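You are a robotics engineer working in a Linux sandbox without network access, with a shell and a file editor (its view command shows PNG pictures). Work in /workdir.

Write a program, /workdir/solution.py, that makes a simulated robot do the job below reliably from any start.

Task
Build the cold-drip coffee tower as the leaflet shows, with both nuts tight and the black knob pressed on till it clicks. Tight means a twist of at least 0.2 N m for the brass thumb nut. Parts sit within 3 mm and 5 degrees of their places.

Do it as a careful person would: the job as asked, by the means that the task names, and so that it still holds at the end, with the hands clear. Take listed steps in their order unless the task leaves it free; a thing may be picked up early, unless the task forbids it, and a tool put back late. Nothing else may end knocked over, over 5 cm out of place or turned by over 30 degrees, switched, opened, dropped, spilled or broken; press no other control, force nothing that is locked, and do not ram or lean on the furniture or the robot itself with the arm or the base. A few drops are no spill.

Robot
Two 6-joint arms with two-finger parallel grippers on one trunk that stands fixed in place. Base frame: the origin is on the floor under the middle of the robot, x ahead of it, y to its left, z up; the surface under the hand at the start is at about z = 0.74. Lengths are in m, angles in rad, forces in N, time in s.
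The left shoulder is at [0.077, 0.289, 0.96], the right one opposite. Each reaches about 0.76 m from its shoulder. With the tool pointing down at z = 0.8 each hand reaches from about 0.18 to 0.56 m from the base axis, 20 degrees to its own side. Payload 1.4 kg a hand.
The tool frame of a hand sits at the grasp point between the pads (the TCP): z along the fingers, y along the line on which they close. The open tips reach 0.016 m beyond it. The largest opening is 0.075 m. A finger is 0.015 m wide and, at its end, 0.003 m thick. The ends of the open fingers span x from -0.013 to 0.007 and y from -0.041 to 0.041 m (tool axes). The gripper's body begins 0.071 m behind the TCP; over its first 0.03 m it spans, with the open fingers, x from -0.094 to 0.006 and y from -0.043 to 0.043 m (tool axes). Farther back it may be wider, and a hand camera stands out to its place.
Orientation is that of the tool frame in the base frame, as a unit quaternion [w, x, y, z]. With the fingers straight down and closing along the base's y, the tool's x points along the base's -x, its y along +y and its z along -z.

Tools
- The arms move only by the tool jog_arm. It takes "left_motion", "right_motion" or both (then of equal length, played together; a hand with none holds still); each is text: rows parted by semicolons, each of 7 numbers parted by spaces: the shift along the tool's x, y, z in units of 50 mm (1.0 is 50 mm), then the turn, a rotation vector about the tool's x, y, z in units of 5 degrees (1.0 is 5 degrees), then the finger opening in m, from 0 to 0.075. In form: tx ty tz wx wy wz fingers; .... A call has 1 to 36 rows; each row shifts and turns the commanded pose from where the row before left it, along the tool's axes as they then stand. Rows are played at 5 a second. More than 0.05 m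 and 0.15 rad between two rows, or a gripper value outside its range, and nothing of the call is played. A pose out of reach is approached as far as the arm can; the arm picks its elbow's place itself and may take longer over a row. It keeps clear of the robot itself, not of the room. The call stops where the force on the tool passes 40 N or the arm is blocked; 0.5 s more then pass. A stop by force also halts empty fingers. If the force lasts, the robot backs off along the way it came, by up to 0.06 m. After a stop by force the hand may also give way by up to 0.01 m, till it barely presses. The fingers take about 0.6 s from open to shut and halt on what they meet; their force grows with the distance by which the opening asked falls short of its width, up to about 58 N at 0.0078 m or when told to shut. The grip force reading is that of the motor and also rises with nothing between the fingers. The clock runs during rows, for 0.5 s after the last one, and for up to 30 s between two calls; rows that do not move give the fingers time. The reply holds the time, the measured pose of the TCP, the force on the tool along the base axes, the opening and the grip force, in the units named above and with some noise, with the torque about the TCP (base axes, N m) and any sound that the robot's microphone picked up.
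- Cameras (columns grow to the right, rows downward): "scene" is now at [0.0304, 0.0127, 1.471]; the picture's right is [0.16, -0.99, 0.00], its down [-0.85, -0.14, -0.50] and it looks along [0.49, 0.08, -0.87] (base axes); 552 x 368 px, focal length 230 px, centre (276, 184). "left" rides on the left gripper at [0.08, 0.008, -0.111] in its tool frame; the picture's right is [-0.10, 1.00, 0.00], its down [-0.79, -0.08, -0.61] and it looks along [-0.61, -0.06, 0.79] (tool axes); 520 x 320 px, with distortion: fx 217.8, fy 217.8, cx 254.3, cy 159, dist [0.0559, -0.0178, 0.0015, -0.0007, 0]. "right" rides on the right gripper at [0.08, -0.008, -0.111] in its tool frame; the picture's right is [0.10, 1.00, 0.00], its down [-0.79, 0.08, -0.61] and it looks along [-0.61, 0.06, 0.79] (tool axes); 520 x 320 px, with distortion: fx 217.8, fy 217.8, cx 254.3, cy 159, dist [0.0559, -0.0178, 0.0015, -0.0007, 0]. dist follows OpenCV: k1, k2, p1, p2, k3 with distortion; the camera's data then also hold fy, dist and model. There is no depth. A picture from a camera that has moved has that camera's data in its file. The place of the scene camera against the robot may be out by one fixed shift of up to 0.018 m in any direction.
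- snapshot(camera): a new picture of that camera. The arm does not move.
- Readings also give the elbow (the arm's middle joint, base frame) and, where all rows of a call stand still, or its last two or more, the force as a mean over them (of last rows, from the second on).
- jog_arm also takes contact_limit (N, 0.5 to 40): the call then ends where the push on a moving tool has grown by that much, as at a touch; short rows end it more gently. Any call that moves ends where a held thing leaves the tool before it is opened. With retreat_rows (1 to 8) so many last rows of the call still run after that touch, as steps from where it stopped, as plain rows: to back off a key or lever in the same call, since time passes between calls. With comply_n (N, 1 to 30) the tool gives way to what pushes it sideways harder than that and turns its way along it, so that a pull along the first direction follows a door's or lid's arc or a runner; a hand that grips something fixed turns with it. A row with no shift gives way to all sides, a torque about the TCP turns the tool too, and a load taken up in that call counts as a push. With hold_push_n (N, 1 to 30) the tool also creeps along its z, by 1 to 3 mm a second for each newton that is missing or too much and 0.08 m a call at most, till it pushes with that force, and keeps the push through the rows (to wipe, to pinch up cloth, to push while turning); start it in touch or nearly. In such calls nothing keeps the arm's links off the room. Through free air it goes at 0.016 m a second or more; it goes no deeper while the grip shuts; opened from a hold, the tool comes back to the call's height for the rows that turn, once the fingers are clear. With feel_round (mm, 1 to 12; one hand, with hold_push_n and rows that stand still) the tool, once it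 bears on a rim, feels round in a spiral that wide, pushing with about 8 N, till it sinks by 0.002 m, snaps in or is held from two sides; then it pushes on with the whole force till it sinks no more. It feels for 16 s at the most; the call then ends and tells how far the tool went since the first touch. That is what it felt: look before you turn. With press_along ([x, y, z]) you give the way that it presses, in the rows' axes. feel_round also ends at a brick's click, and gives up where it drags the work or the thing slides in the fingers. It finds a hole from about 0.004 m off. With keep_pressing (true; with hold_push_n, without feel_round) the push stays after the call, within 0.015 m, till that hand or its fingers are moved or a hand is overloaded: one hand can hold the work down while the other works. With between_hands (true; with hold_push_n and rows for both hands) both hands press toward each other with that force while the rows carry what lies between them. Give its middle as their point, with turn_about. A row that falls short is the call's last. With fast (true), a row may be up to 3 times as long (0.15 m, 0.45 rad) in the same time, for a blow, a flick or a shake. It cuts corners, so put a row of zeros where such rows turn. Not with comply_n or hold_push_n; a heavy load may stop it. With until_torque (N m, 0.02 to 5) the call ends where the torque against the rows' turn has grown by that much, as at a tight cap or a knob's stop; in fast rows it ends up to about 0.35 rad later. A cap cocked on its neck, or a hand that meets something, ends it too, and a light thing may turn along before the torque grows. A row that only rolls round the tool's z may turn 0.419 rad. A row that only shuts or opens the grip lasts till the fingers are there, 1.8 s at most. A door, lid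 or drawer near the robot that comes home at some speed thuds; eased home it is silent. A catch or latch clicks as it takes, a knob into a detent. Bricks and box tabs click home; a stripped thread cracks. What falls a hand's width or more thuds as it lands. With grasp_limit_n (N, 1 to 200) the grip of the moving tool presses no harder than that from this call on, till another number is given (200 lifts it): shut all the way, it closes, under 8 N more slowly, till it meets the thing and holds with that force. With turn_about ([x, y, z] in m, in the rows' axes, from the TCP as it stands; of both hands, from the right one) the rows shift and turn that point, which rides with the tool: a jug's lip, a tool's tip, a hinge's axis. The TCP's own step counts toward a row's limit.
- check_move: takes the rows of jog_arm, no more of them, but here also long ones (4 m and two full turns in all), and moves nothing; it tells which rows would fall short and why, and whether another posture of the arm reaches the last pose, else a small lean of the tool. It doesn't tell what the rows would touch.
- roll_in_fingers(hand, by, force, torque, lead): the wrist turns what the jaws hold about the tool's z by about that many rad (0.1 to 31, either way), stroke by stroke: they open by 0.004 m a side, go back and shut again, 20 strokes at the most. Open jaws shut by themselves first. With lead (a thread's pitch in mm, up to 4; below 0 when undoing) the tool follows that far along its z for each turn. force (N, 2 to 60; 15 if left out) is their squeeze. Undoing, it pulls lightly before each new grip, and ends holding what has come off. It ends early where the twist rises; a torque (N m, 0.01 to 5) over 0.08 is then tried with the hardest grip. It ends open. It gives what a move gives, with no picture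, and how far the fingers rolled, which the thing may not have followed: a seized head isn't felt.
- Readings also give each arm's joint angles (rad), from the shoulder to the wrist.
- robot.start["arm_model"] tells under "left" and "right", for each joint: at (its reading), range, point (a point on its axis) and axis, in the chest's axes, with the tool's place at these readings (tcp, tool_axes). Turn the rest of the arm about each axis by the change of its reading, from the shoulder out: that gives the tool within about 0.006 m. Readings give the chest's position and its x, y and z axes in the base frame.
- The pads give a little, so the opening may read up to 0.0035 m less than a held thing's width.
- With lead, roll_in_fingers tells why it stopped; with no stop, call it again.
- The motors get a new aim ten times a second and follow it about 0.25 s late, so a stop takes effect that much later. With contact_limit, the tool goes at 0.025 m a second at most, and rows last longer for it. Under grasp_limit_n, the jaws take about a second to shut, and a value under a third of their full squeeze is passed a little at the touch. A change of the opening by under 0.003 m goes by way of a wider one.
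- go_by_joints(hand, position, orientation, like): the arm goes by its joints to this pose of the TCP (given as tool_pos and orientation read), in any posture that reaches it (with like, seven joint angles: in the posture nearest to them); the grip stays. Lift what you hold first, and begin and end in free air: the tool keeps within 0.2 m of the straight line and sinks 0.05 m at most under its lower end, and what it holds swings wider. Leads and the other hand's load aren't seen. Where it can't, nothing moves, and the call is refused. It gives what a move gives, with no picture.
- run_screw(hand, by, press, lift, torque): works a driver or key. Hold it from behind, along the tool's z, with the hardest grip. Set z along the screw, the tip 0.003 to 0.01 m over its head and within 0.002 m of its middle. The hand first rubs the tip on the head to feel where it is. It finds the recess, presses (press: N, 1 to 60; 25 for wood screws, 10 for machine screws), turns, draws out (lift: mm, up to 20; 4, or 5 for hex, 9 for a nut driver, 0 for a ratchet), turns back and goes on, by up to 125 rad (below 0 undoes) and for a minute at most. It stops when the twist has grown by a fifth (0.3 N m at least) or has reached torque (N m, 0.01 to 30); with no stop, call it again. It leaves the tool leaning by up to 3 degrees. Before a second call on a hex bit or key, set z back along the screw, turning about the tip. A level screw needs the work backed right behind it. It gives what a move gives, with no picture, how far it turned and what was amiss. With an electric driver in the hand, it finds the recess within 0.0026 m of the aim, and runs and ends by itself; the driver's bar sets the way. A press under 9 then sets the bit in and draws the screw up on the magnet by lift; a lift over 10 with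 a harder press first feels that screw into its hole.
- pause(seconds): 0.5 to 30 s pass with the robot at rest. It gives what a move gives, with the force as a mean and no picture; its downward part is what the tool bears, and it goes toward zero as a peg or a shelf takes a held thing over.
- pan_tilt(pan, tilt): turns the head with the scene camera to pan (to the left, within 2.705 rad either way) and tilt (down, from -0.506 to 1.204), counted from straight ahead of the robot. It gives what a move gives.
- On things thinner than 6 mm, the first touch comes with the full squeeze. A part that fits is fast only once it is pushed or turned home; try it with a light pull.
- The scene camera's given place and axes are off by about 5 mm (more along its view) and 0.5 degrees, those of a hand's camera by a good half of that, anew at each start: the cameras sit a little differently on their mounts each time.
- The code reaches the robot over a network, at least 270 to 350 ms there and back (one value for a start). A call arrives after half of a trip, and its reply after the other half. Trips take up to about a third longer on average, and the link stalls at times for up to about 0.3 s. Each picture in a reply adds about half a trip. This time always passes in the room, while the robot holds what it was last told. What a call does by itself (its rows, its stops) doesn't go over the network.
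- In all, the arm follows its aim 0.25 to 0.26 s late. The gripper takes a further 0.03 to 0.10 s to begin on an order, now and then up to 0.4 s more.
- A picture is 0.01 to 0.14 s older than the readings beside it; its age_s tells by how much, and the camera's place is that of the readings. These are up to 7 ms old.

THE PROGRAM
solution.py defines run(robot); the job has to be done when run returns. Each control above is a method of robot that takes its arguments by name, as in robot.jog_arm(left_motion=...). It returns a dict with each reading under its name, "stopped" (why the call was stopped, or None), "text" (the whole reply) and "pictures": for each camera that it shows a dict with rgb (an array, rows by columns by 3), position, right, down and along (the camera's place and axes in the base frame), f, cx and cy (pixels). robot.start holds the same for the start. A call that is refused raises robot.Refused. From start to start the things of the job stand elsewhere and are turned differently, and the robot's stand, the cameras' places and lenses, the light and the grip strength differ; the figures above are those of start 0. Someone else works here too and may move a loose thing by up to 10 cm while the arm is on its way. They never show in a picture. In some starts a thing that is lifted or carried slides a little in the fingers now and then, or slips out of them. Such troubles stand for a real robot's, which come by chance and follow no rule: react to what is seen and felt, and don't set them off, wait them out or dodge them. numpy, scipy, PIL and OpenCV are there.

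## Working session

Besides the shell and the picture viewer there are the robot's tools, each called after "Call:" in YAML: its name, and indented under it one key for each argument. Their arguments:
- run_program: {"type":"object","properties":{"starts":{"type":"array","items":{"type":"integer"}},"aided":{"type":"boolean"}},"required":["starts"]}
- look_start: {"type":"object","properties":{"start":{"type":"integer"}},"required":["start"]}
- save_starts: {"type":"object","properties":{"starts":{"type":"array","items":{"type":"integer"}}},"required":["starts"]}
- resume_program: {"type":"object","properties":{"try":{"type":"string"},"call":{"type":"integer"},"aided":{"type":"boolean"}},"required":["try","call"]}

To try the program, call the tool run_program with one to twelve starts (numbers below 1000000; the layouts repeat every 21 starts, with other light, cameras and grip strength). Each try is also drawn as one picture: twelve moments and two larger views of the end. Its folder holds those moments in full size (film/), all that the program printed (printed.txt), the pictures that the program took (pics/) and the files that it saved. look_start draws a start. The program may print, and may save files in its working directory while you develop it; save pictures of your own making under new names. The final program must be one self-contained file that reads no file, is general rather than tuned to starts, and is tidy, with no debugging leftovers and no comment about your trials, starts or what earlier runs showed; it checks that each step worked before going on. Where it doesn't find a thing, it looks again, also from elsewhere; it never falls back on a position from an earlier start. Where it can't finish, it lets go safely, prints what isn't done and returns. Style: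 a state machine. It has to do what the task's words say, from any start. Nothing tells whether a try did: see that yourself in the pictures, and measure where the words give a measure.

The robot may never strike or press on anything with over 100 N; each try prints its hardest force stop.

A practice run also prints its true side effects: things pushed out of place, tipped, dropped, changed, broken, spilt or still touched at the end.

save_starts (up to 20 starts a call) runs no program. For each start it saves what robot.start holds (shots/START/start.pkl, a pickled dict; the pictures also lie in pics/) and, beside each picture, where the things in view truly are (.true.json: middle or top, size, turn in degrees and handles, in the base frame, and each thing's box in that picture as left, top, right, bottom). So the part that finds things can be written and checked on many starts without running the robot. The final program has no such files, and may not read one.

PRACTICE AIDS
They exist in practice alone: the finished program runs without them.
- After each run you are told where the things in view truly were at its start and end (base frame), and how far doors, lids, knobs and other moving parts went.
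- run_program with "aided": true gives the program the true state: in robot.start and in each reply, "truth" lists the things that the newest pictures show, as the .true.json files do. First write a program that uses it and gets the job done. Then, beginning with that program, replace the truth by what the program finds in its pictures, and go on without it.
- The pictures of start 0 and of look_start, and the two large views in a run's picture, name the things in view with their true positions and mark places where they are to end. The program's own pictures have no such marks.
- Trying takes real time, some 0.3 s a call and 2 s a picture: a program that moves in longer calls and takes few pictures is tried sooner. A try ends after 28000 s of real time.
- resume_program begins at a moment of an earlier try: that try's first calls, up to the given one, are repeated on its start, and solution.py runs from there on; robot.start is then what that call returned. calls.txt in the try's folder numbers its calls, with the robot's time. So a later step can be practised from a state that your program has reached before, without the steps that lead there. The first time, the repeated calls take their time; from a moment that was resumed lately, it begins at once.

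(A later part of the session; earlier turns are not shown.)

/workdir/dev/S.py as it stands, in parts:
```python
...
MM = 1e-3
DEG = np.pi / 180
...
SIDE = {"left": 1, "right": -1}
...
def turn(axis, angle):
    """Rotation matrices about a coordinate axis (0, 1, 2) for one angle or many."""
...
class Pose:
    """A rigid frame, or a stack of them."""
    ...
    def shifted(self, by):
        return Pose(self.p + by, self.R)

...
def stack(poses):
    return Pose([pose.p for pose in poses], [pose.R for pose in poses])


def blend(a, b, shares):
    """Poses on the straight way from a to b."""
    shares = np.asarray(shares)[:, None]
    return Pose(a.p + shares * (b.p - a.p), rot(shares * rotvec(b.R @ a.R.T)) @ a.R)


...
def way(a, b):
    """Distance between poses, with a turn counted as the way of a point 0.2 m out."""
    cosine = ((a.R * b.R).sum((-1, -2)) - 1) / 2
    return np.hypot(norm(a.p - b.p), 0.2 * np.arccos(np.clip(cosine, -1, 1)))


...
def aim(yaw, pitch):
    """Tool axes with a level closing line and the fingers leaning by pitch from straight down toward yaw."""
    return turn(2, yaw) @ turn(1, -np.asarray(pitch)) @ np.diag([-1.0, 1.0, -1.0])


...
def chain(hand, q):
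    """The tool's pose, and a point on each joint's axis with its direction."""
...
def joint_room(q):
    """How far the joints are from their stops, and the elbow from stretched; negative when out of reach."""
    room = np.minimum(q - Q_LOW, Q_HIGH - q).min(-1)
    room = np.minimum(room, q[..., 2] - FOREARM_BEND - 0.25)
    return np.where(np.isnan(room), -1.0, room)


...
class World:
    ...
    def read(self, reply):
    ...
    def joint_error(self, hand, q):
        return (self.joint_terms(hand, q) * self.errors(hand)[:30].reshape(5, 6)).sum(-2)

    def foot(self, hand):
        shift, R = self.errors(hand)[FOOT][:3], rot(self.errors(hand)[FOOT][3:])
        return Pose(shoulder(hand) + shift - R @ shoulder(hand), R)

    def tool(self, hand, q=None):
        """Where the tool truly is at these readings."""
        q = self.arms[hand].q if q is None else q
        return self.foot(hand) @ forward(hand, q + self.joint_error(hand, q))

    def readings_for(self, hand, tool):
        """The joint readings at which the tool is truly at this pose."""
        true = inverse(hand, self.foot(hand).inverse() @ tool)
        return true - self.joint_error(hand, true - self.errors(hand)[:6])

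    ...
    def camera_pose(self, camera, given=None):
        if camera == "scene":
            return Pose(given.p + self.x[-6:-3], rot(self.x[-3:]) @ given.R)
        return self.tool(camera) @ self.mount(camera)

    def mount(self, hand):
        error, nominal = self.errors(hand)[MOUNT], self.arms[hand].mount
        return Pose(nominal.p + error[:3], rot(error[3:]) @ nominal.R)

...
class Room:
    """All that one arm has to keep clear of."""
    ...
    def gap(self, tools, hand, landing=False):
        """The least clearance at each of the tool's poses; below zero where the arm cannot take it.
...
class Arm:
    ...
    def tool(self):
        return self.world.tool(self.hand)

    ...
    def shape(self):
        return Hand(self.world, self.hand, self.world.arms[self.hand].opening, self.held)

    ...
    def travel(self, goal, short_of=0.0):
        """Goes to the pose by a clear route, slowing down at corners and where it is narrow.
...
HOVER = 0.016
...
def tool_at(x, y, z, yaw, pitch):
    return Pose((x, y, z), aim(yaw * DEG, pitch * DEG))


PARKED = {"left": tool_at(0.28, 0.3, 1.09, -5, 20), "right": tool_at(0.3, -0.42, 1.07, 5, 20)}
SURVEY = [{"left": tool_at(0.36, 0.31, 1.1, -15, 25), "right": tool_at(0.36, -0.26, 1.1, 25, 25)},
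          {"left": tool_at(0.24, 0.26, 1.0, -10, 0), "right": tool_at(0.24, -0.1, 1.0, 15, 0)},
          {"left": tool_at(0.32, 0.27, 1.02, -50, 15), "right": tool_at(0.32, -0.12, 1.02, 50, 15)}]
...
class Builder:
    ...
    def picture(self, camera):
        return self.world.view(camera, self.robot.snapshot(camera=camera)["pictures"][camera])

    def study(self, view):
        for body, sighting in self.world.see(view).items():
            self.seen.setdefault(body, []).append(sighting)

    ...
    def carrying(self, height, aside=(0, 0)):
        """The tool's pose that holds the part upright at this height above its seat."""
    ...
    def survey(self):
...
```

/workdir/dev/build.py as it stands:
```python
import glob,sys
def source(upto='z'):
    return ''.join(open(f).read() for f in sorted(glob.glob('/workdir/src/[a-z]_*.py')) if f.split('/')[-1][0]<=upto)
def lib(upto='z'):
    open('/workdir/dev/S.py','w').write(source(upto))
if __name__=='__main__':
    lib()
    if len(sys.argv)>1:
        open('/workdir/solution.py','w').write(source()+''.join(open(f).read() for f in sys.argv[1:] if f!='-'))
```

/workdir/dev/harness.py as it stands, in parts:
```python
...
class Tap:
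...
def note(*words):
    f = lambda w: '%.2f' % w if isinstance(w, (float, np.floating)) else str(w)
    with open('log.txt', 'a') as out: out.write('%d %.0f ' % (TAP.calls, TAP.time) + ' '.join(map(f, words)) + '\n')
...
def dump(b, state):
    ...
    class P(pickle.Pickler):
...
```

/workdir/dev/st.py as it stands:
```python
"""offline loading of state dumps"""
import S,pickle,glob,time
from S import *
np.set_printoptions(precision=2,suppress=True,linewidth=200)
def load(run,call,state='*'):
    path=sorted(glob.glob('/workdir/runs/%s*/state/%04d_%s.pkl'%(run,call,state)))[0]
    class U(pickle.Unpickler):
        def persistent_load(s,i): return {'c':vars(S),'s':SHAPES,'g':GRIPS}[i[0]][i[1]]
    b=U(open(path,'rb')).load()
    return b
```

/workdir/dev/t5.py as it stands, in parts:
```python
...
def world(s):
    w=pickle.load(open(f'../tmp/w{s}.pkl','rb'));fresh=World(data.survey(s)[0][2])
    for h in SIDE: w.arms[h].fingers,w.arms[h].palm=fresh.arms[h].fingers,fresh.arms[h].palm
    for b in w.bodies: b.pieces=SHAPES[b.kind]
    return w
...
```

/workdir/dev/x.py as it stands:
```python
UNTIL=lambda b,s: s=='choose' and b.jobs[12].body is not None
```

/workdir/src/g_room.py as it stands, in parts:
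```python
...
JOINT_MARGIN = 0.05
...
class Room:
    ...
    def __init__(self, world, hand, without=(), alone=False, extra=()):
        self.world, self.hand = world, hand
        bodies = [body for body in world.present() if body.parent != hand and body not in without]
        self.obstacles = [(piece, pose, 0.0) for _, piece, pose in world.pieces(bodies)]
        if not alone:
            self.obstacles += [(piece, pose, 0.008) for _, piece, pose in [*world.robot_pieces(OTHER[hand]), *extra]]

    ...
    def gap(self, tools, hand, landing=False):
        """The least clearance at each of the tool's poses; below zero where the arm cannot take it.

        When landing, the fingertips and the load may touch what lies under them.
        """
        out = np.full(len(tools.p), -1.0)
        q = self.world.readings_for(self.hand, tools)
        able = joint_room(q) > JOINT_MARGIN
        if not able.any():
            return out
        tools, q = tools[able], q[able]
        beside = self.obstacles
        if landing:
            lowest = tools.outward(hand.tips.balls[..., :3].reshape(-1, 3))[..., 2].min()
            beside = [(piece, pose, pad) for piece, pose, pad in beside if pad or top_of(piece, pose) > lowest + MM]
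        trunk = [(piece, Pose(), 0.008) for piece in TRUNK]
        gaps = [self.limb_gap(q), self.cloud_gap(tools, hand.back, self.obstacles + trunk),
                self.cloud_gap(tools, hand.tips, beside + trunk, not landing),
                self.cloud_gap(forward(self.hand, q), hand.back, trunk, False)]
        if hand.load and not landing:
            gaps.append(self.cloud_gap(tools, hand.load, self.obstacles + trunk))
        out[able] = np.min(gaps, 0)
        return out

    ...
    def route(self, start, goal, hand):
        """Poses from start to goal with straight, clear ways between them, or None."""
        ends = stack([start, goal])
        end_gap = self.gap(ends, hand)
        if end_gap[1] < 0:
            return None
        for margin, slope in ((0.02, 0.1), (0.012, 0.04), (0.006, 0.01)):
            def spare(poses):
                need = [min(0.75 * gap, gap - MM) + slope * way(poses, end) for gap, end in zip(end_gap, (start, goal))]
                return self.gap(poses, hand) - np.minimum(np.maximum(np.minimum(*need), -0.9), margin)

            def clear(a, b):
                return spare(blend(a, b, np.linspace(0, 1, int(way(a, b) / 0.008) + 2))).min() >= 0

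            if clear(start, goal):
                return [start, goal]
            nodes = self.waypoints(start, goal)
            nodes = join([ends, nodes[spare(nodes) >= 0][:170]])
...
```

View /workdir/runs/011_start0/film.png

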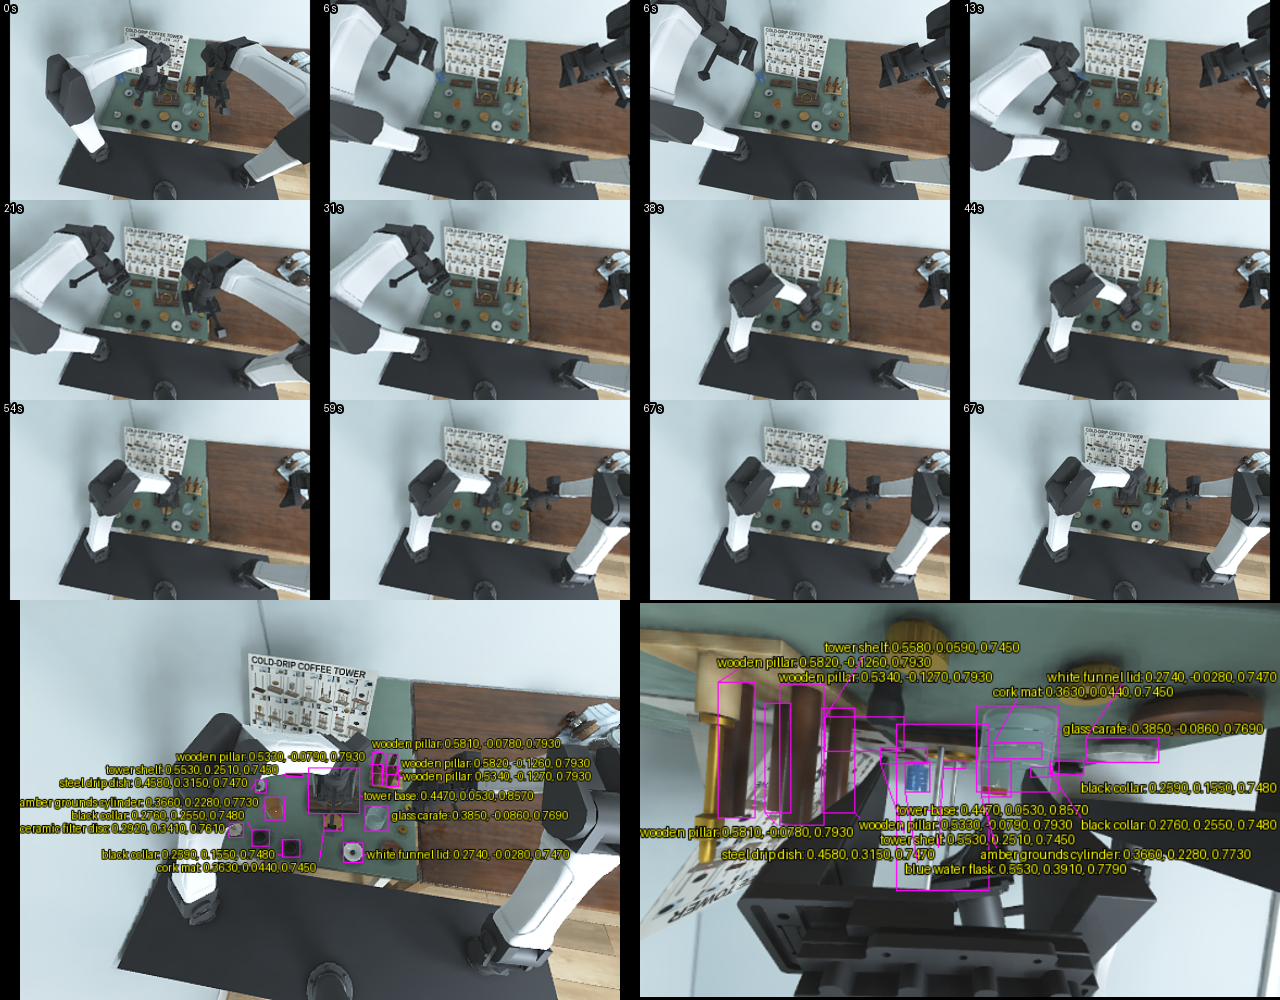

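Call:
run_program:
  starts: [21,22,23,24]
  aided: true

```text
start 21: the program ran to its end; ended at 55 s after 24 calls; force stops 0; side effects: ct mat is still touched; picture: runs/012_start21/film.png
truly, at the start (base frame, m): tower base middle [0.447, 0.053, 0.857], turned -84.0 degrees; cork mat middle [0.326, 0.053, 0.745], turned 98.0 degrees; glass carafe middle [0.385, -0.086, 0.769], turned 160.0 degrees; white funnel lid middle [0.274, -0.028, 0.747], turned -94.0 degrees; wooden pillar middle [0.533, -0.079, 0.793], turned -89.0 degrees; wooden pillar middle [0.534, -0.127, 0.793], turned -89.0 degrees; wooden pillar middle [0.581, -0.078, 0.793], turned -89.0 degrees; wooden pillar middle [0.582, -0.126, 0.793], turned -89.0 degrees; tower shelf middle [0.558, 0.059, 0.745], turned -94.0 degrees; black collar middle [0.259, 0.155, 0.748], turned -44.0 degrees; tower shelf middle [0.553, 0.251, 0.745], turned -89.0 degrees; black collar middle [0.276, 0.255, 0.748], turned -110.0 degrees; amber grounds cylinder middle [0.366, 0.228, 0.773], turned 26.0 degrees; ceramic filter disc middle [0.292, 0.341, 0.761], turned 8.0 degrees; steel drip dish middle [0.458, 0.315, 0.747], turned 67.0 degrees; blue water flask middle [0.553, 0.391, 0.779], turned 3.0 degrees
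truly, at the end (base frame, m): tower base middle [0.447, 0.053, 0.857], turned -84.0 degrees; cork mat middle [0.36, 0.042, 0.783], turned 143.0 degrees; glass carafe middle [0.431, -0.119, 0.769], turned 161.0 degrees; white funnel lid middle [0.274, -0.028, 0.747], turned -94.0 degrees; wooden pillar middle [0.533, -0.079, 0.793], turned -89.0 degrees; wooden pillar middle [0.534, -0.127, 0.793], turned -89.0 degrees; wooden pillar middle [0.581, -0.078, 0.793], turned -89.0 degrees; wooden pillar middle [0.582, -0.126, 0.793], turned -89.0 degrees; tower shelf middle [0.558, 0.059, 0.745], turned -94.0 degrees; black collar middle [0.259, 0.155, 0.748], turned -44.0 degrees; tower shelf middle [0.553, 0.251, 0.745], turned -89.0 degrees; black collar middle [0.276, 0.255, 0.748], turned -110.0 degrees; amber grounds cylinder middle [0.366, 0.228, 0.773], turned 26.0 degrees; ceramic filter disc middle [0.292, 0.341, 0.761], turned 8.0 degrees; steel drip dish middle [0.458, 0.315, 0.747], turned 67.0 degrees; blue water flask middle [0.553, 0.391, 0.779], turned 3.0 degrees
~^^
  File "solution.py", line 1814, in carry
    arm.travel(self.carrying(job.entry + HOVER))
    ~~~~~~~~~~^^^^^^^^^^^^^^^^^^^^^^^^^^^^^^^^^^
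  File "solution.py", line 1427, in travel
    raise Trouble(f"no clear route for the {self.hand} arm")
<run_path>.Trouble: no clear route for the left arm

start 22: the program ran to its end; ended at 45 s after 20 calls; force stops 0; side effects: ct mat is still touched; picture: runs/012_start22/film.png
truly, at the start (base frame, m): tower base middle [0.366, 0.067, 0.857], turned -101.0 degrees; cork mat middle [0.235, 0.088, 0.745], turned -81.0 degrees; glass carafe middle [0.354, -0.156, 0.769], turned -77.0 degrees; white funnel lid middle [0.238, -0.046, 0.747], turned -79.0 degrees; wooden pillar middle [0.489, -0.069, 0.793], turned -81.0 degrees; wooden pillar middle [0.496, -0.117, 0.793], turned -81.0 degrees; wooden pillar middle [0.536, -0.062, 0.793], turned -81.0 degrees; wooden pillar middle [0.544, -0.109, 0.793], turned -81.0 degrees; tower shelf middle [0.483, 0.073, 0.745], turned -94.0 degrees; black collar middle [0.25, 0.182, 0.748], turned 81.0 degrees; tower shelf middle [0.502, 0.266, 0.745], turned -73.0 degrees; black collar middle [0.215, 0.28, 0.748], turned 39.0 degrees; amber grounds cylinder middle [0.373, 0.257, 0.773], turned -168.0 degrees; ceramic filter disc middle [0.294, 0.251, 0.761], turned 180.0 degrees; steel drip dish middle [0.223, 0.376, 0.747], turned -90.0 degrees; blue water flask middle [0.394, 0.372, 0.779], turned -97.0 degrees
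truly, at the end (base frame, m): tower base middle [0.366, 0.067, 0.857], turned -101.0 degrees; cork mat middle [0.232, 0.09, 0.768], turned -81.0 degrees; glass carafe middle [0.354, -0.156, 0.769], turned -77.0 degrees; white funnel lid middle [0.238, -0.046, 0.747], turned -79.0 degrees; wooden pillar middle [0.489, -0.069, 0.793], turned -81.0 degrees; wooden pillar middle [0.496, -0.117, 0.793], turned -81.0 degrees; wooden pillar middle [0.536, -0.062, 0.793], turned -81.0 degrees; wooden pillar middle [0.544, -0.109, 0.793], turned -81.0 degrees; tower shelf middle [0.483, 0.073, 0.745], turned -94.0 degrees; black collar middle [0.25, 0.182, 0.748], turned 81.0 degrees; tower shelf middle [0.502, 0.266, 0.745], turned -73.0 degrees; black collar middle [0.215, 0.28, 0.748], turned 39.0 degrees; ceramic filter disc middle [0.294, 0.251, 0.761], turned 180.0 degrees; brass valve needle middle [0.526, -0.149, 0.808], turned -81.0 degrees; wooden flask lid middle [0.237, -0.13, 0.746], turned -91.0 degrees; brass thumb nut middle [0.432, -0.191, 0.746], turned 12.0 degrees
803, in carry
    arm.travel(self.carrying(job.entry + HOVER), short_of=0.012)
    ~~~~~~~~~~^^^^^^^^^^^^^^^^^^^^^^^^^^^^^^^^^^^^^^^^^^^^^^^^^^
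  File "solution.py", line 1427, in travel
    raise Trouble(f"no clear route for the {self.hand} arm")
<run_path>.Trouble: no clear route for the left arm

start 23: the program ran to its end; ended at 44 s after 20 calls; force stops 0; side effects: ct mat is still touched; picture: runs/012_start23/film.png
truly, at the start (base frame, m): tower base middle [0.382, 0.078, 0.857], turned -95.0 degrees; cork mat middle [0.272, 0.096, 0.745], turned -72.0 degrees; glass carafe middle [0.384, -0.104, 0.769], turned -91.0 degrees; white funnel lid middle [0.269, -0.02, 0.747], turned -88.0 degrees; wooden pillar middle [0.478, -0.097, 0.793], turned -71.0 degrees; wooden pillar middle [0.494, -0.143, 0.793], turned -71.0 degrees; wooden pillar middle [0.523, -0.082, 0.793], turned -71.0 degrees; wooden pillar middle [0.539, -0.127, 0.793], turned -71.0 degrees; tower shelf middle [0.528, 0.055, 0.745], turned -78.0 degrees; black collar middle [0.216, 0.179, 0.748], turned -96.0 degrees; tower shelf middle [0.508, 0.244, 0.745], turned -70.0 degrees; black collar middle [0.215, 0.248, 0.748], turned -93.0 degrees; amber grounds cylinder middle [0.348, 0.275, 0.773], turned 58.0 degrees; ceramic filter disc middle [0.466, 0.387, 0.761], turned -107.0 degrees; steel drip dish middle [0.217, 0.336, 0.747], turned 90.0 degrees; blue water flask middle [0.291, 0.384, 0.779], turned -92.0 degrees
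truly, at the end (base frame, m): tower base middle [0.382, 0.078, 0.857], turned -95.0 degrees; cork mat middle [0.269, 0.096, 0.768], turned -72.0 degrees; glass carafe middle [0.384, -0.104, 0.769], turned -91.0 degrees; white funnel lid middle [0.269, -0.02, 0.747], turned -88.0 degrees; wooden pillar middle [0.478, -0.097, 0.793], turned -71.0 degrees; wooden pillar middle [0.494, -0.143, 0.793], turned -71.0 degrees; wooden pillar middle [0.523, -0.082, 0.793], turned -71.0 degrees; wooden pillar middle [0.539, -0.127, 0.793], turned -71.0 degrees; tower shelf middle [0.528, 0.055, 0.745], turned -78.0 degrees; black collar middle [0.216, 0.179, 0.748], turned -96.0 degrees; tower shelf middle [0.508, 0.244, 0.745], turned -70.0 degrees; black collar middle [0.215, 0.248, 0.748], turned -93.0 degrees; brass valve needle middle [0.528, -0.169, 0.808], turned -71.0 degrees; wooden flask lid middle [0.252, -0.129, 0.746], turned -119.0 degrees; brass thumb nut middle [0.402, -0.175, 0.746], turned -41.0 degrees; black valve knob middle [0.325, -0.166, 0.754], turned 61.0 degrees
803, in carry
    arm.travel(self.carrying(job.entry + HOVER), short_of=0.012)
    ~~~~~~~~~~^^^^^^^^^^^^^^^^^^^^^^^^^^^^^^^^^^^^^^^^^^^^^^^^^^
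  File "solution.py", line 1427, in travel
    raise Trouble(f"no clear route for the {self.hand} arm")
<run_path>.Trouble: no clear route for the left arm

start 24: the program ran to its end; ended at 0 s after 0 calls; force stops 0; side effects: none; picture: runs/012_start24/film.png
truly, at the start (base frame, m): tower base middle [0.439, 0.087, 0.857], turned -88.0 degrees; cork mat middle [0.323, 0.045, 0.745], turned -76.0 degrees; glass carafe middle [0.394, -0.055, 0.769], turned -83.0 degrees; white funnel lid middle [0.287, -0.057, 0.747], turned -86.0 degrees; wooden pillar middle [0.495, -0.066, 0.793], turned -101.0 degrees; wooden pillar middle [0.486, -0.113, 0.793], turned -101.0 degrees; wooden pillar middle [0.542, -0.075, 0.793], turned -101.0 degrees; wooden pillar middle [0.533, -0.122, 0.793], turned -101.0 degrees; tower shelf middle [0.591, 0.052, 0.745], turned -83.0 degrees; black collar middle [0.312, 0.141, 0.748], turned -36.0 degrees; tower shelf middle [0.588, 0.28, 0.745], turned 76.0 degrees; black collar middle [0.284, 0.28, 0.748], turned -178.0 degrees; amber grounds cylinder middle [0.448, 0.419, 0.773], turned -38.0 degrees; ceramic filter disc middle [0.492, 0.234, 0.761], turned 171.0 degrees; steel drip dish middle [0.347, 0.364, 0.747], turned 8.0 degrees; blue water flask middle [0.379, 0.245, 0.779], turned -170.0 degrees
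truly, at the end (base frame, m): tower base middle [0.439, 0.087, 0.857], turned -88.0 degrees; cork mat middle [0.323, 0.045, 0.745], turned -76.0 degrees; glass carafe middle [0.394, -0.055, 0.769], turned -83.0 degrees; white funnel lid middle [0.287, -0.057, 0.747], turned -86.0 degrees; wooden pillar middle [0.495, -0.066, 0.793], turned -101.0 degrees; wooden pillar middle [0.486, -0.113, 0.793], turned -101.0 degrees; wooden pillar middle [0.542, -0.075, 0.793], turned -101.0 degrees; wooden pillar middle [0.533, -0.122, 0.793], turned -101.0 degrees; tower shelf middle [0.591, 0.052, 0.745], turned -83.0 degrees; black collar middle [0.312, 0.141, 0.748], turned -36.0 degrees; tower shelf middle [0.588, 0.28, 0.745], turned 76.0 degrees; black collar middle [0.284, 0.28, 0.748], turned -178.0 degrees; amber grounds cylinder middle [0.448, 0.419, 0.773], turned -38.0 degrees; ceramic filter disc middle [0.492, 0.234, 0.761], turned 171.0 degrees; steel drip dish middle [0.347, 0.364, 0.747], turned 8.0 degrees; blue water flask middle [0.379, 0.245, 0.779], turned -170.0 degrees
                                     ~~~~~^^
  File "solution.py", line 1736, in survey
    arm.travel(poses[hand])
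    ~~~~~~~~~~^^^^^^^^^^^^^
  File "solution.py", line 1427, in travel
    raise Trouble(f"no clear route for the {self.hand} arm")
<run_path>.Trouble: no clear route for the left arm
```

```bash
cd /workdir/dev; head -8 ../runs/012_start2[123]/log.txt | cut -c1-150; cat > /tmp/q.py <<'EOF'
import sys;sys.path.insert(0,'/workdir/dev')
from st import *
np.set_printoptions(precision=1,suppress=True,linewidth=250)
b=load('012_start24',0);w=b.world
arm=b.arms['left'];room=Room(w,'left');H=arm.shape();P=blend(arm.tool,SURVEY[0]['left'],np.linspace(0,1,20))
print(arm.tool.p*1e3,b.arms['right'].tool.p*1e3,arm.q,room.gap(P,H)*1e3,joint_room(w.readings_for('left',P)))
for r in ('012_start22','012_start23'):
    b=load(r,20,'carry');w=b.world;arm=b.arm;room=Room(w,arm.hand);H=arm.shape();goal=b.carrying(b.job.entry+HOVER)
    back=np.arctan2(goal.R[0, 1], -goal.R[1, 1])
    for rise in (0,.5,1,1.57):
        d=turn(2,back)@[np.cos(rise),0,np.sin(rise)]
        print(r,rise,room.gap(goal.shifted(np.arange(0,.2,.01)[:,None]*d),H).clip(-.009)*1e3)
EOF
python3 /tmp/q.py
```

```text
==> ../runs/012_start21/log.txt <==
13 23 PLAN cork mat left (15, np.float64(0.2), np.float64(5.1)) -48.00 5.62
16 34 approach 0.75 [1.1 0.8 4. ]
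17 37 grasp miss [-0.3  0.4 -2.2]
18 38 grasp miss [-0.3  1.2 -0.4]
19 40 width 57.90 16.0 [ 0.6 -0.5  0.3]
24 54 carry 0.67 [-87.9 -10.6  20.9] [ 6.7 -0.1 20.9] 2.42
24 54 Traceback (most recent call last):
  File "solution.py", line 1934, in run

==> ../runs/012_start22/log.txt <==
13 23 PLAN cork mat left (-10, np.float64(0.2), np.float64(2.3)) -66.00 -11.58
16 36 approach 0.75 [5.7 0.3 1.3]
17 39 grasp miss [ 0.4 -0.  -2.3]
18 40 grasp miss [-0.1 -0.3 -0.3]
19 42 width 58.30 16.2 [-0.1  1.4 -2. ]
20 44 Traceback (most recent call last):
  File "solution.py", line 1934, in run
    state = b.step(state) if hasattr(b, 'step') else state()

==> ../runs/012_start23/log.txt <==
13 23 PLAN cork mat left (-10, np.float64(0.2), np.float64(2.3)) -102.00 -6.05
16 35 approach 0.66 [ 2.  -2.3 -1.5]
17 38 grasp miss [ 0.9 -1.  -1.5]
18 39 grasp miss [-0.2  0.6 -0.6]
19 42 width 58.40 19.5 [-0.9  0.9 -1.6]
20 44 Traceback (most recent call last):
  File "solution.py", line 1934, in run
    state = b.step(state) if hasattr(b, 'step') else state()
[ 285.6  165.9 1026.8] [ 280.5 -428.8  981.7] [0.5 0.1 1.5 1.5 1.6 0.4] [-1000. -1000. -1000. -1000.    30.    30.    30.    30.    30.    30.    30.    30.    30.    30.    30.    30.    30.    30.    30.    30.] [0.  0.  0.  0.  0.1 0.1 0.1 0.1 0.1 0.1 0.1 0.1 0.1 0.1 0.1 0.1 0.1 0.1 0.2 0.2]
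012_start22 0 [ 5.   4.   4.   4.   4.   4.   4.   4.   4.   4.   4.   4.   7.  15.4 24.9 29.6 19.8 10.   0.2 -9. ]
012_start22 0.5 [ 5.   4.   4.   4.   4.   4.   4.   4.   4.   4.   4.   4.   4.   4.   9.3 17.  25.4 30.  21.8 13.2]
012_start22 1 [ 5.   4.   4.   4.   4.   4.   4.   4.   4.   4.   4.   4.   4.   4.   4.   4.2  4.8  5.8 11.6 20.2]
012_start22 1.57 [ 5.   5.   5.   5.   5.   5.   4.9  4.9  4.9  4.9  4.9  5.2  5.2 -9.  -9.  -9.  -9.  -9.  -9.  -9. ]
012_start23 0 [ 5.4  3.5  3.5  4.   3.5  4.   3.5  4.   3.5  4.   3.5  4.   6.3 14.3 23.7 30.  30.  26.4 16.5  6.5]
012_start23 0.5 [ 5.4  3.5  3.5  4.   4.   3.5  3.5  3.5  4.   4.   3.5  3.5  4.   4.   8.4 15.9 24.2 30.  30.  29.6]
012_start23 1 [ 5.4  3.5  3.5  3.5  3.5  4.   3.5  3.5  4.   3.5  4.   3.5  3.5  4.   3.6  4.2  4.6  6.1 12.5 -9. ]
012_start23 1.57 [ 5.4  5.4  5.3  5.3  5.3  5.3  5.3  5.2 -9.  -9.  -9.  -9.  -9.  -9.  -9.  -9.  -9.  -9.  -9.  -9. ]
```

```bash
cd /workdir/dev; python3 - <<'EOF'
p='../src/g_room.py';s=open(p).read()
s=s.replace("""        self.world, self.hand = world, hand
        bodies = [body""","""        self.world, self.hand, self.joint_margin = world, hand, JOINT_MARGIN
        bodies = [body""")
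s=s.replace("able = joint_room(q) > JOINT_MARGIN","able = joint_room(q) > self.joint_margin")
s=s.replace("""        ends = stack([start, goal])
        end_gap""","""        ends = stack([start, goal])
        self.joint_margin = np.clip(joint_room(self.world.readings_for(self.hand, ends)).min() - 0.02, -0.05, JOINT_MARGIN)
        end_gap""")
s=s.replace("""        for margin, slope in ((0.02, 0.1), (0.012, 0.04), (0.006, 0.01)):
            def spare(poses):
                need = [min(0.75 * gap, gap - MM) + slope * way(poses, end) for gap, end in zip(end_gap, (start, goal))]
""","""        for margin, share, neck in ((0.02, 0.75, 0), (0.014, 0.55, 0.15), (0.007, 0.2, 0.18)):
            def spare(poses):
                need = [min(share * gap, gap - MM) + 0.1 * np.maximum(way(poses, end) - neck, 0)
                        for gap, end in zip(end_gap, (start, goal))]
""")
open(p,'w').write(s)
EOF
python3 build.py; cat > /tmp/q.py <<'EOF'
import sys;sys.path.insert(0,'/workdir/dev')
from st import *
np.set_printoptions(precision=1,suppress=True,linewidth=250)
b=load('012_start24',0);w=b.world
def show(arm,goal):
    t=time.time();room=Room(arm.world,arm.hand);H=arm.shape();R=room.route(arm.tool,goal,H)
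    print('%.1fs'%(time.time()-t),R and [(p.p*1e3) for p in R])
    if R:
        for a,c in zip(R,R[1:]): print('   ',room.gap(blend(a,c,np.linspace(0,1,15)),H)*1e3)
show(b.arms['left'],SURVEY[0]['left'])
for r,c in (('012_start21',20),('012_start22',20),('012_start23',20)):
    b=load(r,c,'carry');show(b.arm,b.carrying(b.job.entry+HOVER))
EOF
python3 /tmp/q.py
```

```text
0.0s [array([ 285.6,  165.9, 1026.8]), array([ 360.,  310., 1100.])]
    [30. 30. 30. 30. 30. 30. 30. 30. 30. 30. 30. 30. 30. 30. 30.]
2.1s [array([326.9,  49.8, 784.7]), array([369.1,  42.3, 801.6]), array([448.7,  50.2, 801.6])]
    [22.  23.2 24.4 25.6 26.8 28.1 26.3 24.7 21.6 18.7 16.5 17.7 11.9  5.8  4.3]
    [4.3 4.  4.  4.  4.  4.  4.  4.  4.  4.1 4.  4.1 4.  4.1 4. ]
2.3s [array([238.1,  93. , 782.6]), array([234.5, 100.3, 798.2]), array([371.7,  72.2, 798.2])]
    [19.1 20.6 22.2 21.5 20.1 18.6 17.8 17.7 18.3 19.6 21.5 24.2 27.4 27.2 24.9]
    [24.9 15.4  7.   4.   4.   4.   4.   4.   4.   4.   4.   4.   4.   4.   5. ]
3.6s [array([276.4,  82.8, 782.1]), array([252.8,  81.5, 798.9]), array([392.1,  66.7, 798.9])]
    [21.9 23.1 24.3 25.5 26.7 24.7 20.4 16.5 19.1 17.4 17.3 19.2 23.  26.7 23.7]
    [23.7 14.3  6.3  4.   3.5  4.   3.5  4.   3.5  4.   3.5  4.   3.5  3.5  5.4]
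```

```bash
cd /workdir/dev; python3 build.py harness.py x.py
```

```text
(no output)
```

Call:
run_program:
  starts: [0,22,23,24]
  aided: true

```text
start 0: the program ran to its end; ended at 78 s after 36 calls; force stops 0; side effects: ct base is still touched; ct mat is still touched; picture: runs/013_start0/film.png
truly, at the start (base frame, m): tower base middle [0.447, 0.053, 0.857], turned -84.0 degrees; cork mat middle [0.326, 0.053, 0.745], turned 98.0 degrees; glass carafe middle [0.385, -0.086, 0.769], turned 160.0 degrees; white funnel lid middle [0.274, -0.028, 0.747], turned -94.0 degrees; wooden pillar middle [0.533, -0.079, 0.793], turned -89.0 degrees; wooden pillar middle [0.534, -0.127, 0.793], turned -89.0 degrees; wooden pillar middle [0.581, -0.078, 0.793], turned -89.0 degrees; wooden pillar middle [0.582, -0.126, 0.793], turned -89.0 degrees; tower shelf middle [0.558, 0.059, 0.745], turned -94.0 degrees; black collar middle [0.259, 0.155, 0.748], turned -44.0 degrees; tower shelf middle [0.553, 0.251, 0.745], turned -89.0 degrees; black collar middle [0.276, 0.255, 0.748], turned -110.0 degrees; amber grounds cylinder middle [0.366, 0.228, 0.773], turned 26.0 degrees; ceramic filter disc middle [0.292, 0.341, 0.761], turned 8.0 degrees; steel drip dish middle [0.458, 0.315, 0.747], turned 67.0 degrees; blue water flask middle [0.553, 0.391, 0.779], turned 3.0 degrees
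truly, at the end (base frame, m): tower base middle [0.488, 0.057, 0.865], turned -84.0 degrees; cork mat middle [0.457, 0.052, 0.778], turned 151.0 degrees; glass carafe middle [0.404, -0.133, 0.769], turned 157.0 degrees; white funnel lid middle [0.274, -0.028, 0.747], turned -94.0 degrees; wooden pillar middle [0.533, -0.079, 0.793], turned -89.0 degrees; wooden pillar middle [0.534, -0.127, 0.793], turned -89.0 degrees; wooden pillar middle [0.581, -0.078, 0.793], turned -89.0 degrees; wooden pillar middle [0.582, -0.126, 0.793], turned -89.0 degrees; tower shelf middle [0.558, 0.059, 0.745], turned -94.0 degrees; black collar middle [0.259, 0.155, 0.748], turned -44.0 degrees; tower shelf middle [0.553, 0.251, 0.745], turned -89.0 degrees; black collar middle [0.276, 0.255, 0.748], turned -110.0 degrees; amber grounds cylinder middle [0.366, 0.228, 0.773], turned 26.0 degrees; ceramic filter disc middle [0.292, 0.341, 0.761], turned 8.0 degrees; steel drip dish middle [0.458, 0.315, 0.747], turned 67.0 degrees; brass valve needle middle [0.559, -0.163, 0.808], turned -89.0 degrees
l last):
  File "solution.py", line 1936, in run
    state = b.step(state) if hasattr(b, 'step') else state()
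                                                     ~~~~~^^
  File "solution.py", line 1839, in lower
    raise Trouble("the part did not go in")
<run_path>.Trouble: the part did not go in

start 22: the program ran to its end; ended at 59 s after 25 calls; force stops 0; side effects: ct mat is still touched; ct base is still touched; picture: runs/013_start22/film.png
truly, at the start (base frame, m): tower base middle [0.366, 0.067, 0.857], turned -101.0 degrees; cork mat middle [0.235, 0.088, 0.745], turned -81.0 degrees; glass carafe middle [0.354, -0.156, 0.769], turned -77.0 degrees; white funnel lid middle [0.238, -0.046, 0.747], turned -79.0 degrees; wooden pillar middle [0.489, -0.069, 0.793], turned -81.0 degrees; wooden pillar middle [0.496, -0.117, 0.793], turned -81.0 degrees; wooden pillar middle [0.536, -0.062, 0.793], turned -81.0 degrees; wooden pillar middle [0.544, -0.109, 0.793], turned -81.0 degrees; tower shelf middle [0.483, 0.073, 0.745], turned -94.0 degrees; black collar middle [0.25, 0.182, 0.748], turned 81.0 degrees; tower shelf middle [0.502, 0.266, 0.745], turned -73.0 degrees; black collar middle [0.215, 0.28, 0.748], turned 39.0 degrees; amber grounds cylinder middle [0.373, 0.257, 0.773], turned -168.0 degrees; ceramic filter disc middle [0.294, 0.251, 0.761], turned 180.0 degrees; steel drip dish middle [0.223, 0.376, 0.747], turned -90.0 degrees; blue water flask middle [0.394, 0.372, 0.779], turned -97.0 degrees
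truly, at the end (base frame, m): tower base middle [0.383, 0.086, 0.871], turned -87.0 degrees; cork mat middle [0.242, 0.082, 0.787], turned -28.0 degrees; glass carafe middle [0.354, -0.156, 0.769], turned -77.0 degrees; white funnel lid middle [0.238, -0.046, 0.747], turned -79.0 degrees; wooden pillar middle [0.489, -0.069, 0.793], turned -81.0 degrees; wooden pillar middle [0.496, -0.117, 0.793], turned -81.0 degrees; wooden pillar middle [0.536, -0.062, 0.793], turned -81.0 degrees; wooden pillar middle [0.544, -0.109, 0.793], turned -81.0 degrees; tower shelf middle [0.483, 0.073, 0.745], turned -94.0 degrees; black collar middle [0.25, 0.182, 0.748], turned 81.0 degrees; tower shelf middle [0.502, 0.266, 0.745], turned -73.0 degrees; black collar middle [0.215, 0.28, 0.748], turned 39.0 degrees; amber grounds cylinder middle [0.373, 0.257, 0.773], turned -168.0 degrees; ceramic filter disc middle [0.294, 0.251, 0.761], turned 180.0 degrees; steel drip dish middle [0.223, 0.376, 0.747], turned -90.0 degrees; brass valve needle middle [0.526, -0.149, 0.808], turned -81.0 degrees
~^^
  File "solution.py", line 1816, in carry
    arm.travel(self.carrying(job.entry + HOVER))
    ~~~~~~~~~~^^^^^^^^^^^^^^^^^^^^^^^^^^^^^^^^^^
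  File "solution.py", line 1429, in travel
    raise Trouble(f"no clear route for the {self.hand} arm")
<run_path>.Trouble: no clear route for the left arm

start 23: the program ran to its end; ended at 80 s after 36 calls; force stops 0; side effects: ct mat is still touched; ct base is still touched; picture: runs/013_start23/film.png
truly, at the start (base frame, m): tower base middle [0.382, 0.078, 0.857], turned -95.0 degrees; cork mat middle [0.272, 0.096, 0.745], turned -72.0 degrees; glass carafe middle [0.384, -0.104, 0.769], turned -91.0 degrees; white funnel lid middle [0.269, -0.02, 0.747], turned -88.0 degrees; wooden pillar middle [0.478, -0.097, 0.793], turned -71.0 degrees; wooden pillar middle [0.494, -0.143, 0.793], turned -71.0 degrees; wooden pillar middle [0.523, -0.082, 0.793], turned -71.0 degrees; wooden pillar middle [0.539, -0.127, 0.793], turned -71.0 degrees; tower shelf middle [0.528, 0.055, 0.745], turned -78.0 degrees; black collar middle [0.216, 0.179, 0.748], turned -96.0 degrees; tower shelf middle [0.508, 0.244, 0.745], turned -70.0 degrees; black collar middle [0.215, 0.248, 0.748], turned -93.0 degrees; amber grounds cylinder middle [0.348, 0.275, 0.773], turned 58.0 degrees; ceramic filter disc middle [0.466, 0.387, 0.761], turned -107.0 degrees; steel drip dish middle [0.217, 0.336, 0.747], turned 90.0 degrees; blue water flask middle [0.291, 0.384, 0.779], turned -92.0 degrees
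truly, at the end (base frame, m): tower base middle [0.513, 0.086, 0.864], turned -85.0 degrees; cork mat middle [0.381, 0.076, 0.775], turned 27.0 degrees; glass carafe middle [0.384, -0.104, 0.769], turned -91.0 degrees; white funnel lid middle [0.269, -0.02, 0.747], turned -88.0 degrees; wooden pillar middle [0.478, -0.097, 0.793], turned -71.0 degrees; wooden pillar middle [0.494, -0.143, 0.793], turned -71.0 degrees; wooden pillar middle [0.523, -0.082, 0.793], turned -71.0 degrees; wooden pillar middle [0.539, -0.127, 0.793], turned -71.0 degrees; tower shelf middle [0.538, 0.055, 0.745], turned -83.0 degrees; black collar middle [0.216, 0.179, 0.748], turned -96.0 degrees; tower shelf middle [0.508, 0.244, 0.745], turned -70.0 degrees; black collar middle [0.215, 0.248, 0.748], turned -93.0 degrees; amber grounds cylinder middle [0.348, 0.275, 0.773], turned 58.0 degrees; ceramic filter disc middle [0.466, 0.387, 0.761], turned -107.0 degrees; steel drip dish middle [0.217, 0.336, 0.747], turned 90.0 degrees; blue water flask middle [0.291, 0.384, 0.779], turned -92.0 degrees
l last):
  File "solution.py", line 1936, in run
    state = b.step(state) if hasattr(b, 'step') else state()
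                                                     ~~~~~^^
  File "solution.py", line 1839, in lower
    raise Trouble("the part did not go in")
<run_path>.Trouble: the part did not go in

start 24: the program ran to its end; ended at 73 s after 35 calls; force stops 0; side effects: ct base is still touched; ct mat is still touched; picture: runs/013_start24/film.png
truly, at the start (base frame, m): tower base middle [0.439, 0.087, 0.857], turned -88.0 degrees; cork mat middle [0.323, 0.045, 0.745], turned -76.0 degrees; glass carafe middle [0.394, -0.055, 0.769], turned -83.0 degrees; white funnel lid middle [0.287, -0.057, 0.747], turned -86.0 degrees; wooden pillar middle [0.495, -0.066, 0.793], turned -101.0 degrees; wooden pillar middle [0.486, -0.113, 0.793], turned -101.0 degrees; wooden pillar middle [0.542, -0.075, 0.793], turned -101.0 degrees; wooden pillar middle [0.533, -0.122, 0.793], turned -101.0 degrees; tower shelf middle [0.591, 0.052, 0.745], turned -83.0 degrees; black collar middle [0.312, 0.141, 0.748], turned -36.0 degrees; tower shelf middle [0.588, 0.28, 0.745], turned 76.0 degrees; black collar middle [0.284, 0.28, 0.748], turned -178.0 degrees; amber grounds cylinder middle [0.448, 0.419, 0.773], turned -38.0 degrees; ceramic filter disc middle [0.492, 0.234, 0.761], turned 171.0 degrees; steel drip dish middle [0.347, 0.364, 0.747], turned 8.0 degrees; blue water flask middle [0.379, 0.245, 0.779], turned -170.0 degrees
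truly, at the end (base frame, m): tower base middle [0.475, 0.087, 0.865], turned -89.0 degrees; cork mat middle [0.448, 0.085, 0.776], turned -33.0 degrees; glass carafe middle [0.394, -0.055, 0.769], turned -83.0 degrees; white funnel lid middle [0.287, -0.057, 0.747], turned -86.0 degrees; wooden pillar middle [0.495, -0.066, 0.793], turned -101.0 degrees; wooden pillar middle [0.486, -0.113, 0.793], turned -101.0 degrees; wooden pillar middle [0.542, -0.075, 0.793], turned -101.0 degrees; wooden pillar middle [0.533, -0.122, 0.793], turned -101.0 degrees; tower shelf middle [0.591, 0.052, 0.745], turned -83.0 degrees; black collar middle [0.312, 0.141, 0.748], turned -36.0 degrees; tower shelf middle [0.588, 0.28, 0.745], turned 76.0 degrees; black collar middle [0.284, 0.28, 0.748], turned -178.0 degrees; amber grounds cylinder middle [0.448, 0.419, 0.773], turned -38.0 degrees; ceramic filter disc middle [0.492, 0.234, 0.761], turned 171.0 degrees; steel drip dish middle [0.347, 0.364, 0.747], turned 8.0 degrees; blue water flask middle [0.379, 0.245, 0.779], turned -170.0 degrees
l last):
  File "solution.py", line 1936, in run
    state = b.step(state) if hasattr(b, 'step') else state()
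                                                     ~~~~~^^
  File "solution.py", line 1839, in lower
    raise Trouble("the part did not go in")
<run_path>.Trouble: the part did not go in
```

```bash
cd /workdir/dev; cat ../runs/013_start0/log.txt | head -16 | cut -c1-150;  cat ../runs/013_start22/log.txt | head -8 | cut -c1-150; python3 show.py 013_start0 25-36; cp ../tmp/a.png ../tmp/b.png; python3 show.py 013_start22 21-25
```

```text
13 24 PLAN cork mat left (15, np.float64(0.2), np.float64(5.1)) -48.00 6.40
16 35 approach 0.67 [ 3.   2.8 -0.1]
17 38 grasp miss [-0.6  1.  -2.6]
18 40 grasp miss [-0.8  0.8 -1.3]
19 41 grasp miss [-0.4  0.8 -0. ]
20 43 width 58.10 17.1 [-0.3  0.  -0.9]
25 54 carry 0.65 [-85.9  -9.   22.1] [ 5.1 -0.2 19.9] 2.17
29 67 align 0.24 [ 2.3 -0.1 19.4] 0.54 [0.3 0.3 0.3]
30 70 align 0.24 [ 4.  -0.4 18.9] 0.97 [0.5 0.5 0.4]
31 71 align 0.24 [ 4.4 -1.  18.6] 1.08 [0.6 0.6 0.4]
32 73    REPLY ['the left forearm leant on something, up to 4 N']
32 73 align 0.24 [ 5.2 -1.7 17.7] 1.34 [0.7 0.8 0.5]
33 74    REPLY ['the left forearm leant on something, up to 6 N']
34 77    REPLY ['the left forearm leant on something, up to 5 N']
34 77 lower [ 9.3 -4.  13. ] wanted -2.00 [-1.9  1.8 14. ]
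36 77 blocked [11.3 -3.7 14. ]
13 24 PLAN cork mat left (-10, np.float64(0.2), np.float64(2.3)) -66.00 -11.24
16 36 approach 0.74 [4.7 4.1 2.1]
17 39 grasp miss [-0.3  1.5 -1.7]
18 40 grasp miss [-0.5  1.3 -0.1]
19 41 grasp miss [-0.6 -0.1 -0.3]
20 44 width 58.20 15.6 [-0.8  2.  -0.5]
22 52    REPLY ['the left forearm leant on something, up to 7 N']
23 58    REPLY ['the left forearm leant on something, up to 5 N']
```

View /workdir/tmp/b.png

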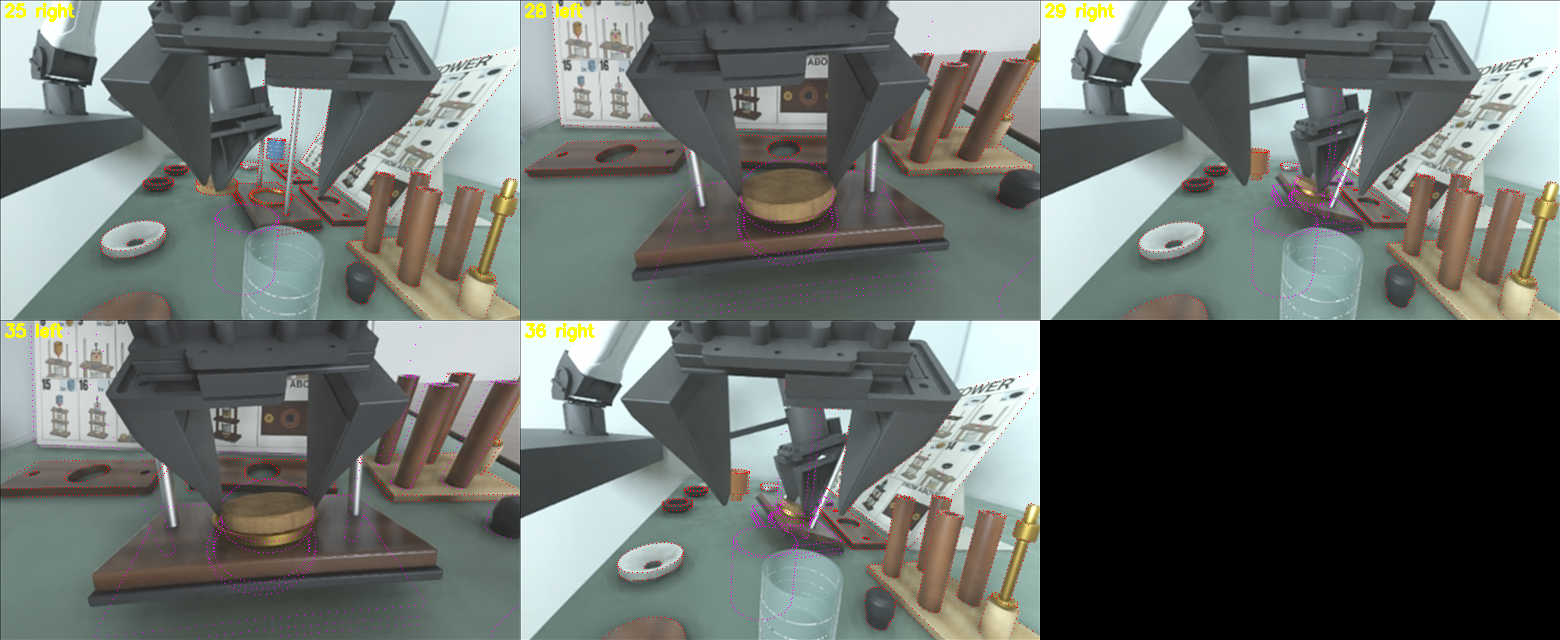

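View /workdir/tmp/a.png

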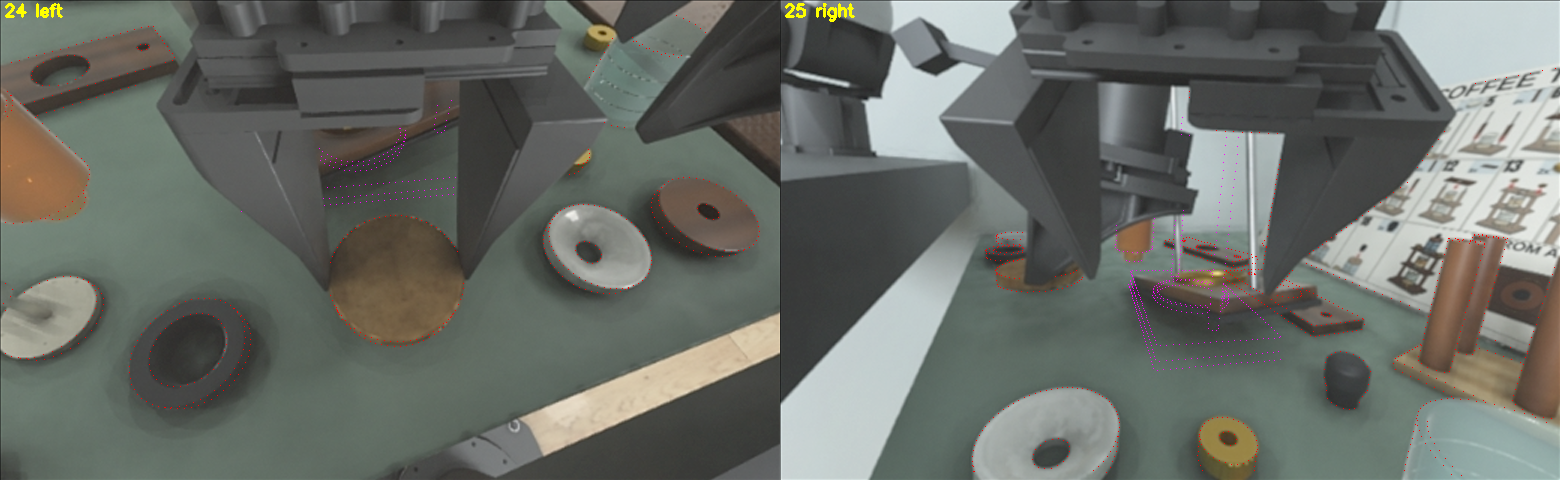

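```bash
cd /workdir/dev; cat > x.py <<'EOF'
def PREPARE(b):
    def exp():
        L,R=b.arms['left'],b.arms['right'];w=b.world;V=[]
        def shot(*cams):
            for c in cams:
                v=b.picture(c);b.study(v);V.append((c,v.rgb,v.picture,w.camera_pose(c,v.given),{h:(w.foot(h),w.arms[h].q+w.joint_error(h,w.arms[h].q)) for h in SIDE}))
        b.survey()
        def watch(arm,target,d,yaw,down):
            Rr=aim(yaw*DEG,(90-down-37.7)*DEG);sight=aim(yaw*DEG,(90-down)*DEG)[:,2]
            return Pose(np.array(target)-d*sight-Rr@w.mount(arm.hand).p,Rr)
        R.travel(PARKED['right'])
        for pose in (tool_at(.27,.2,.9,-10,0),tool_at(.27,.2,.9,-80,0),tool_at(.33,.2,.95,-20,45),tool_at(.3,.24,.9,50,0)):
            try: L.travel(pose)
            except Trouble as e: note(e);continue
            shot('scene')
            T=chain('left',L.q)[1][4]
            for yaw,down in ((90,-10),(125,-5),(60,-5),(90,25)):
                for d in (.36,.42,.3):
                    try: R.travel(watch(R,T,d,yaw,down+0))
                    except Trouble as e: note(yaw,down,d,e);continue
                    shot('right');break
        pickle.dump([(c,rgb,{k:x for k,x in p.items() if k!='rgb'},(P.p,P.R),{h:(f.p,f.R,q) for h,(f,q) in A.items()}) for c,rgb,p,P,A in V],open('V.pkl','wb'))
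    return exp
EOF
python3 build.py harness.py x.py
```

```text
(no output)
```

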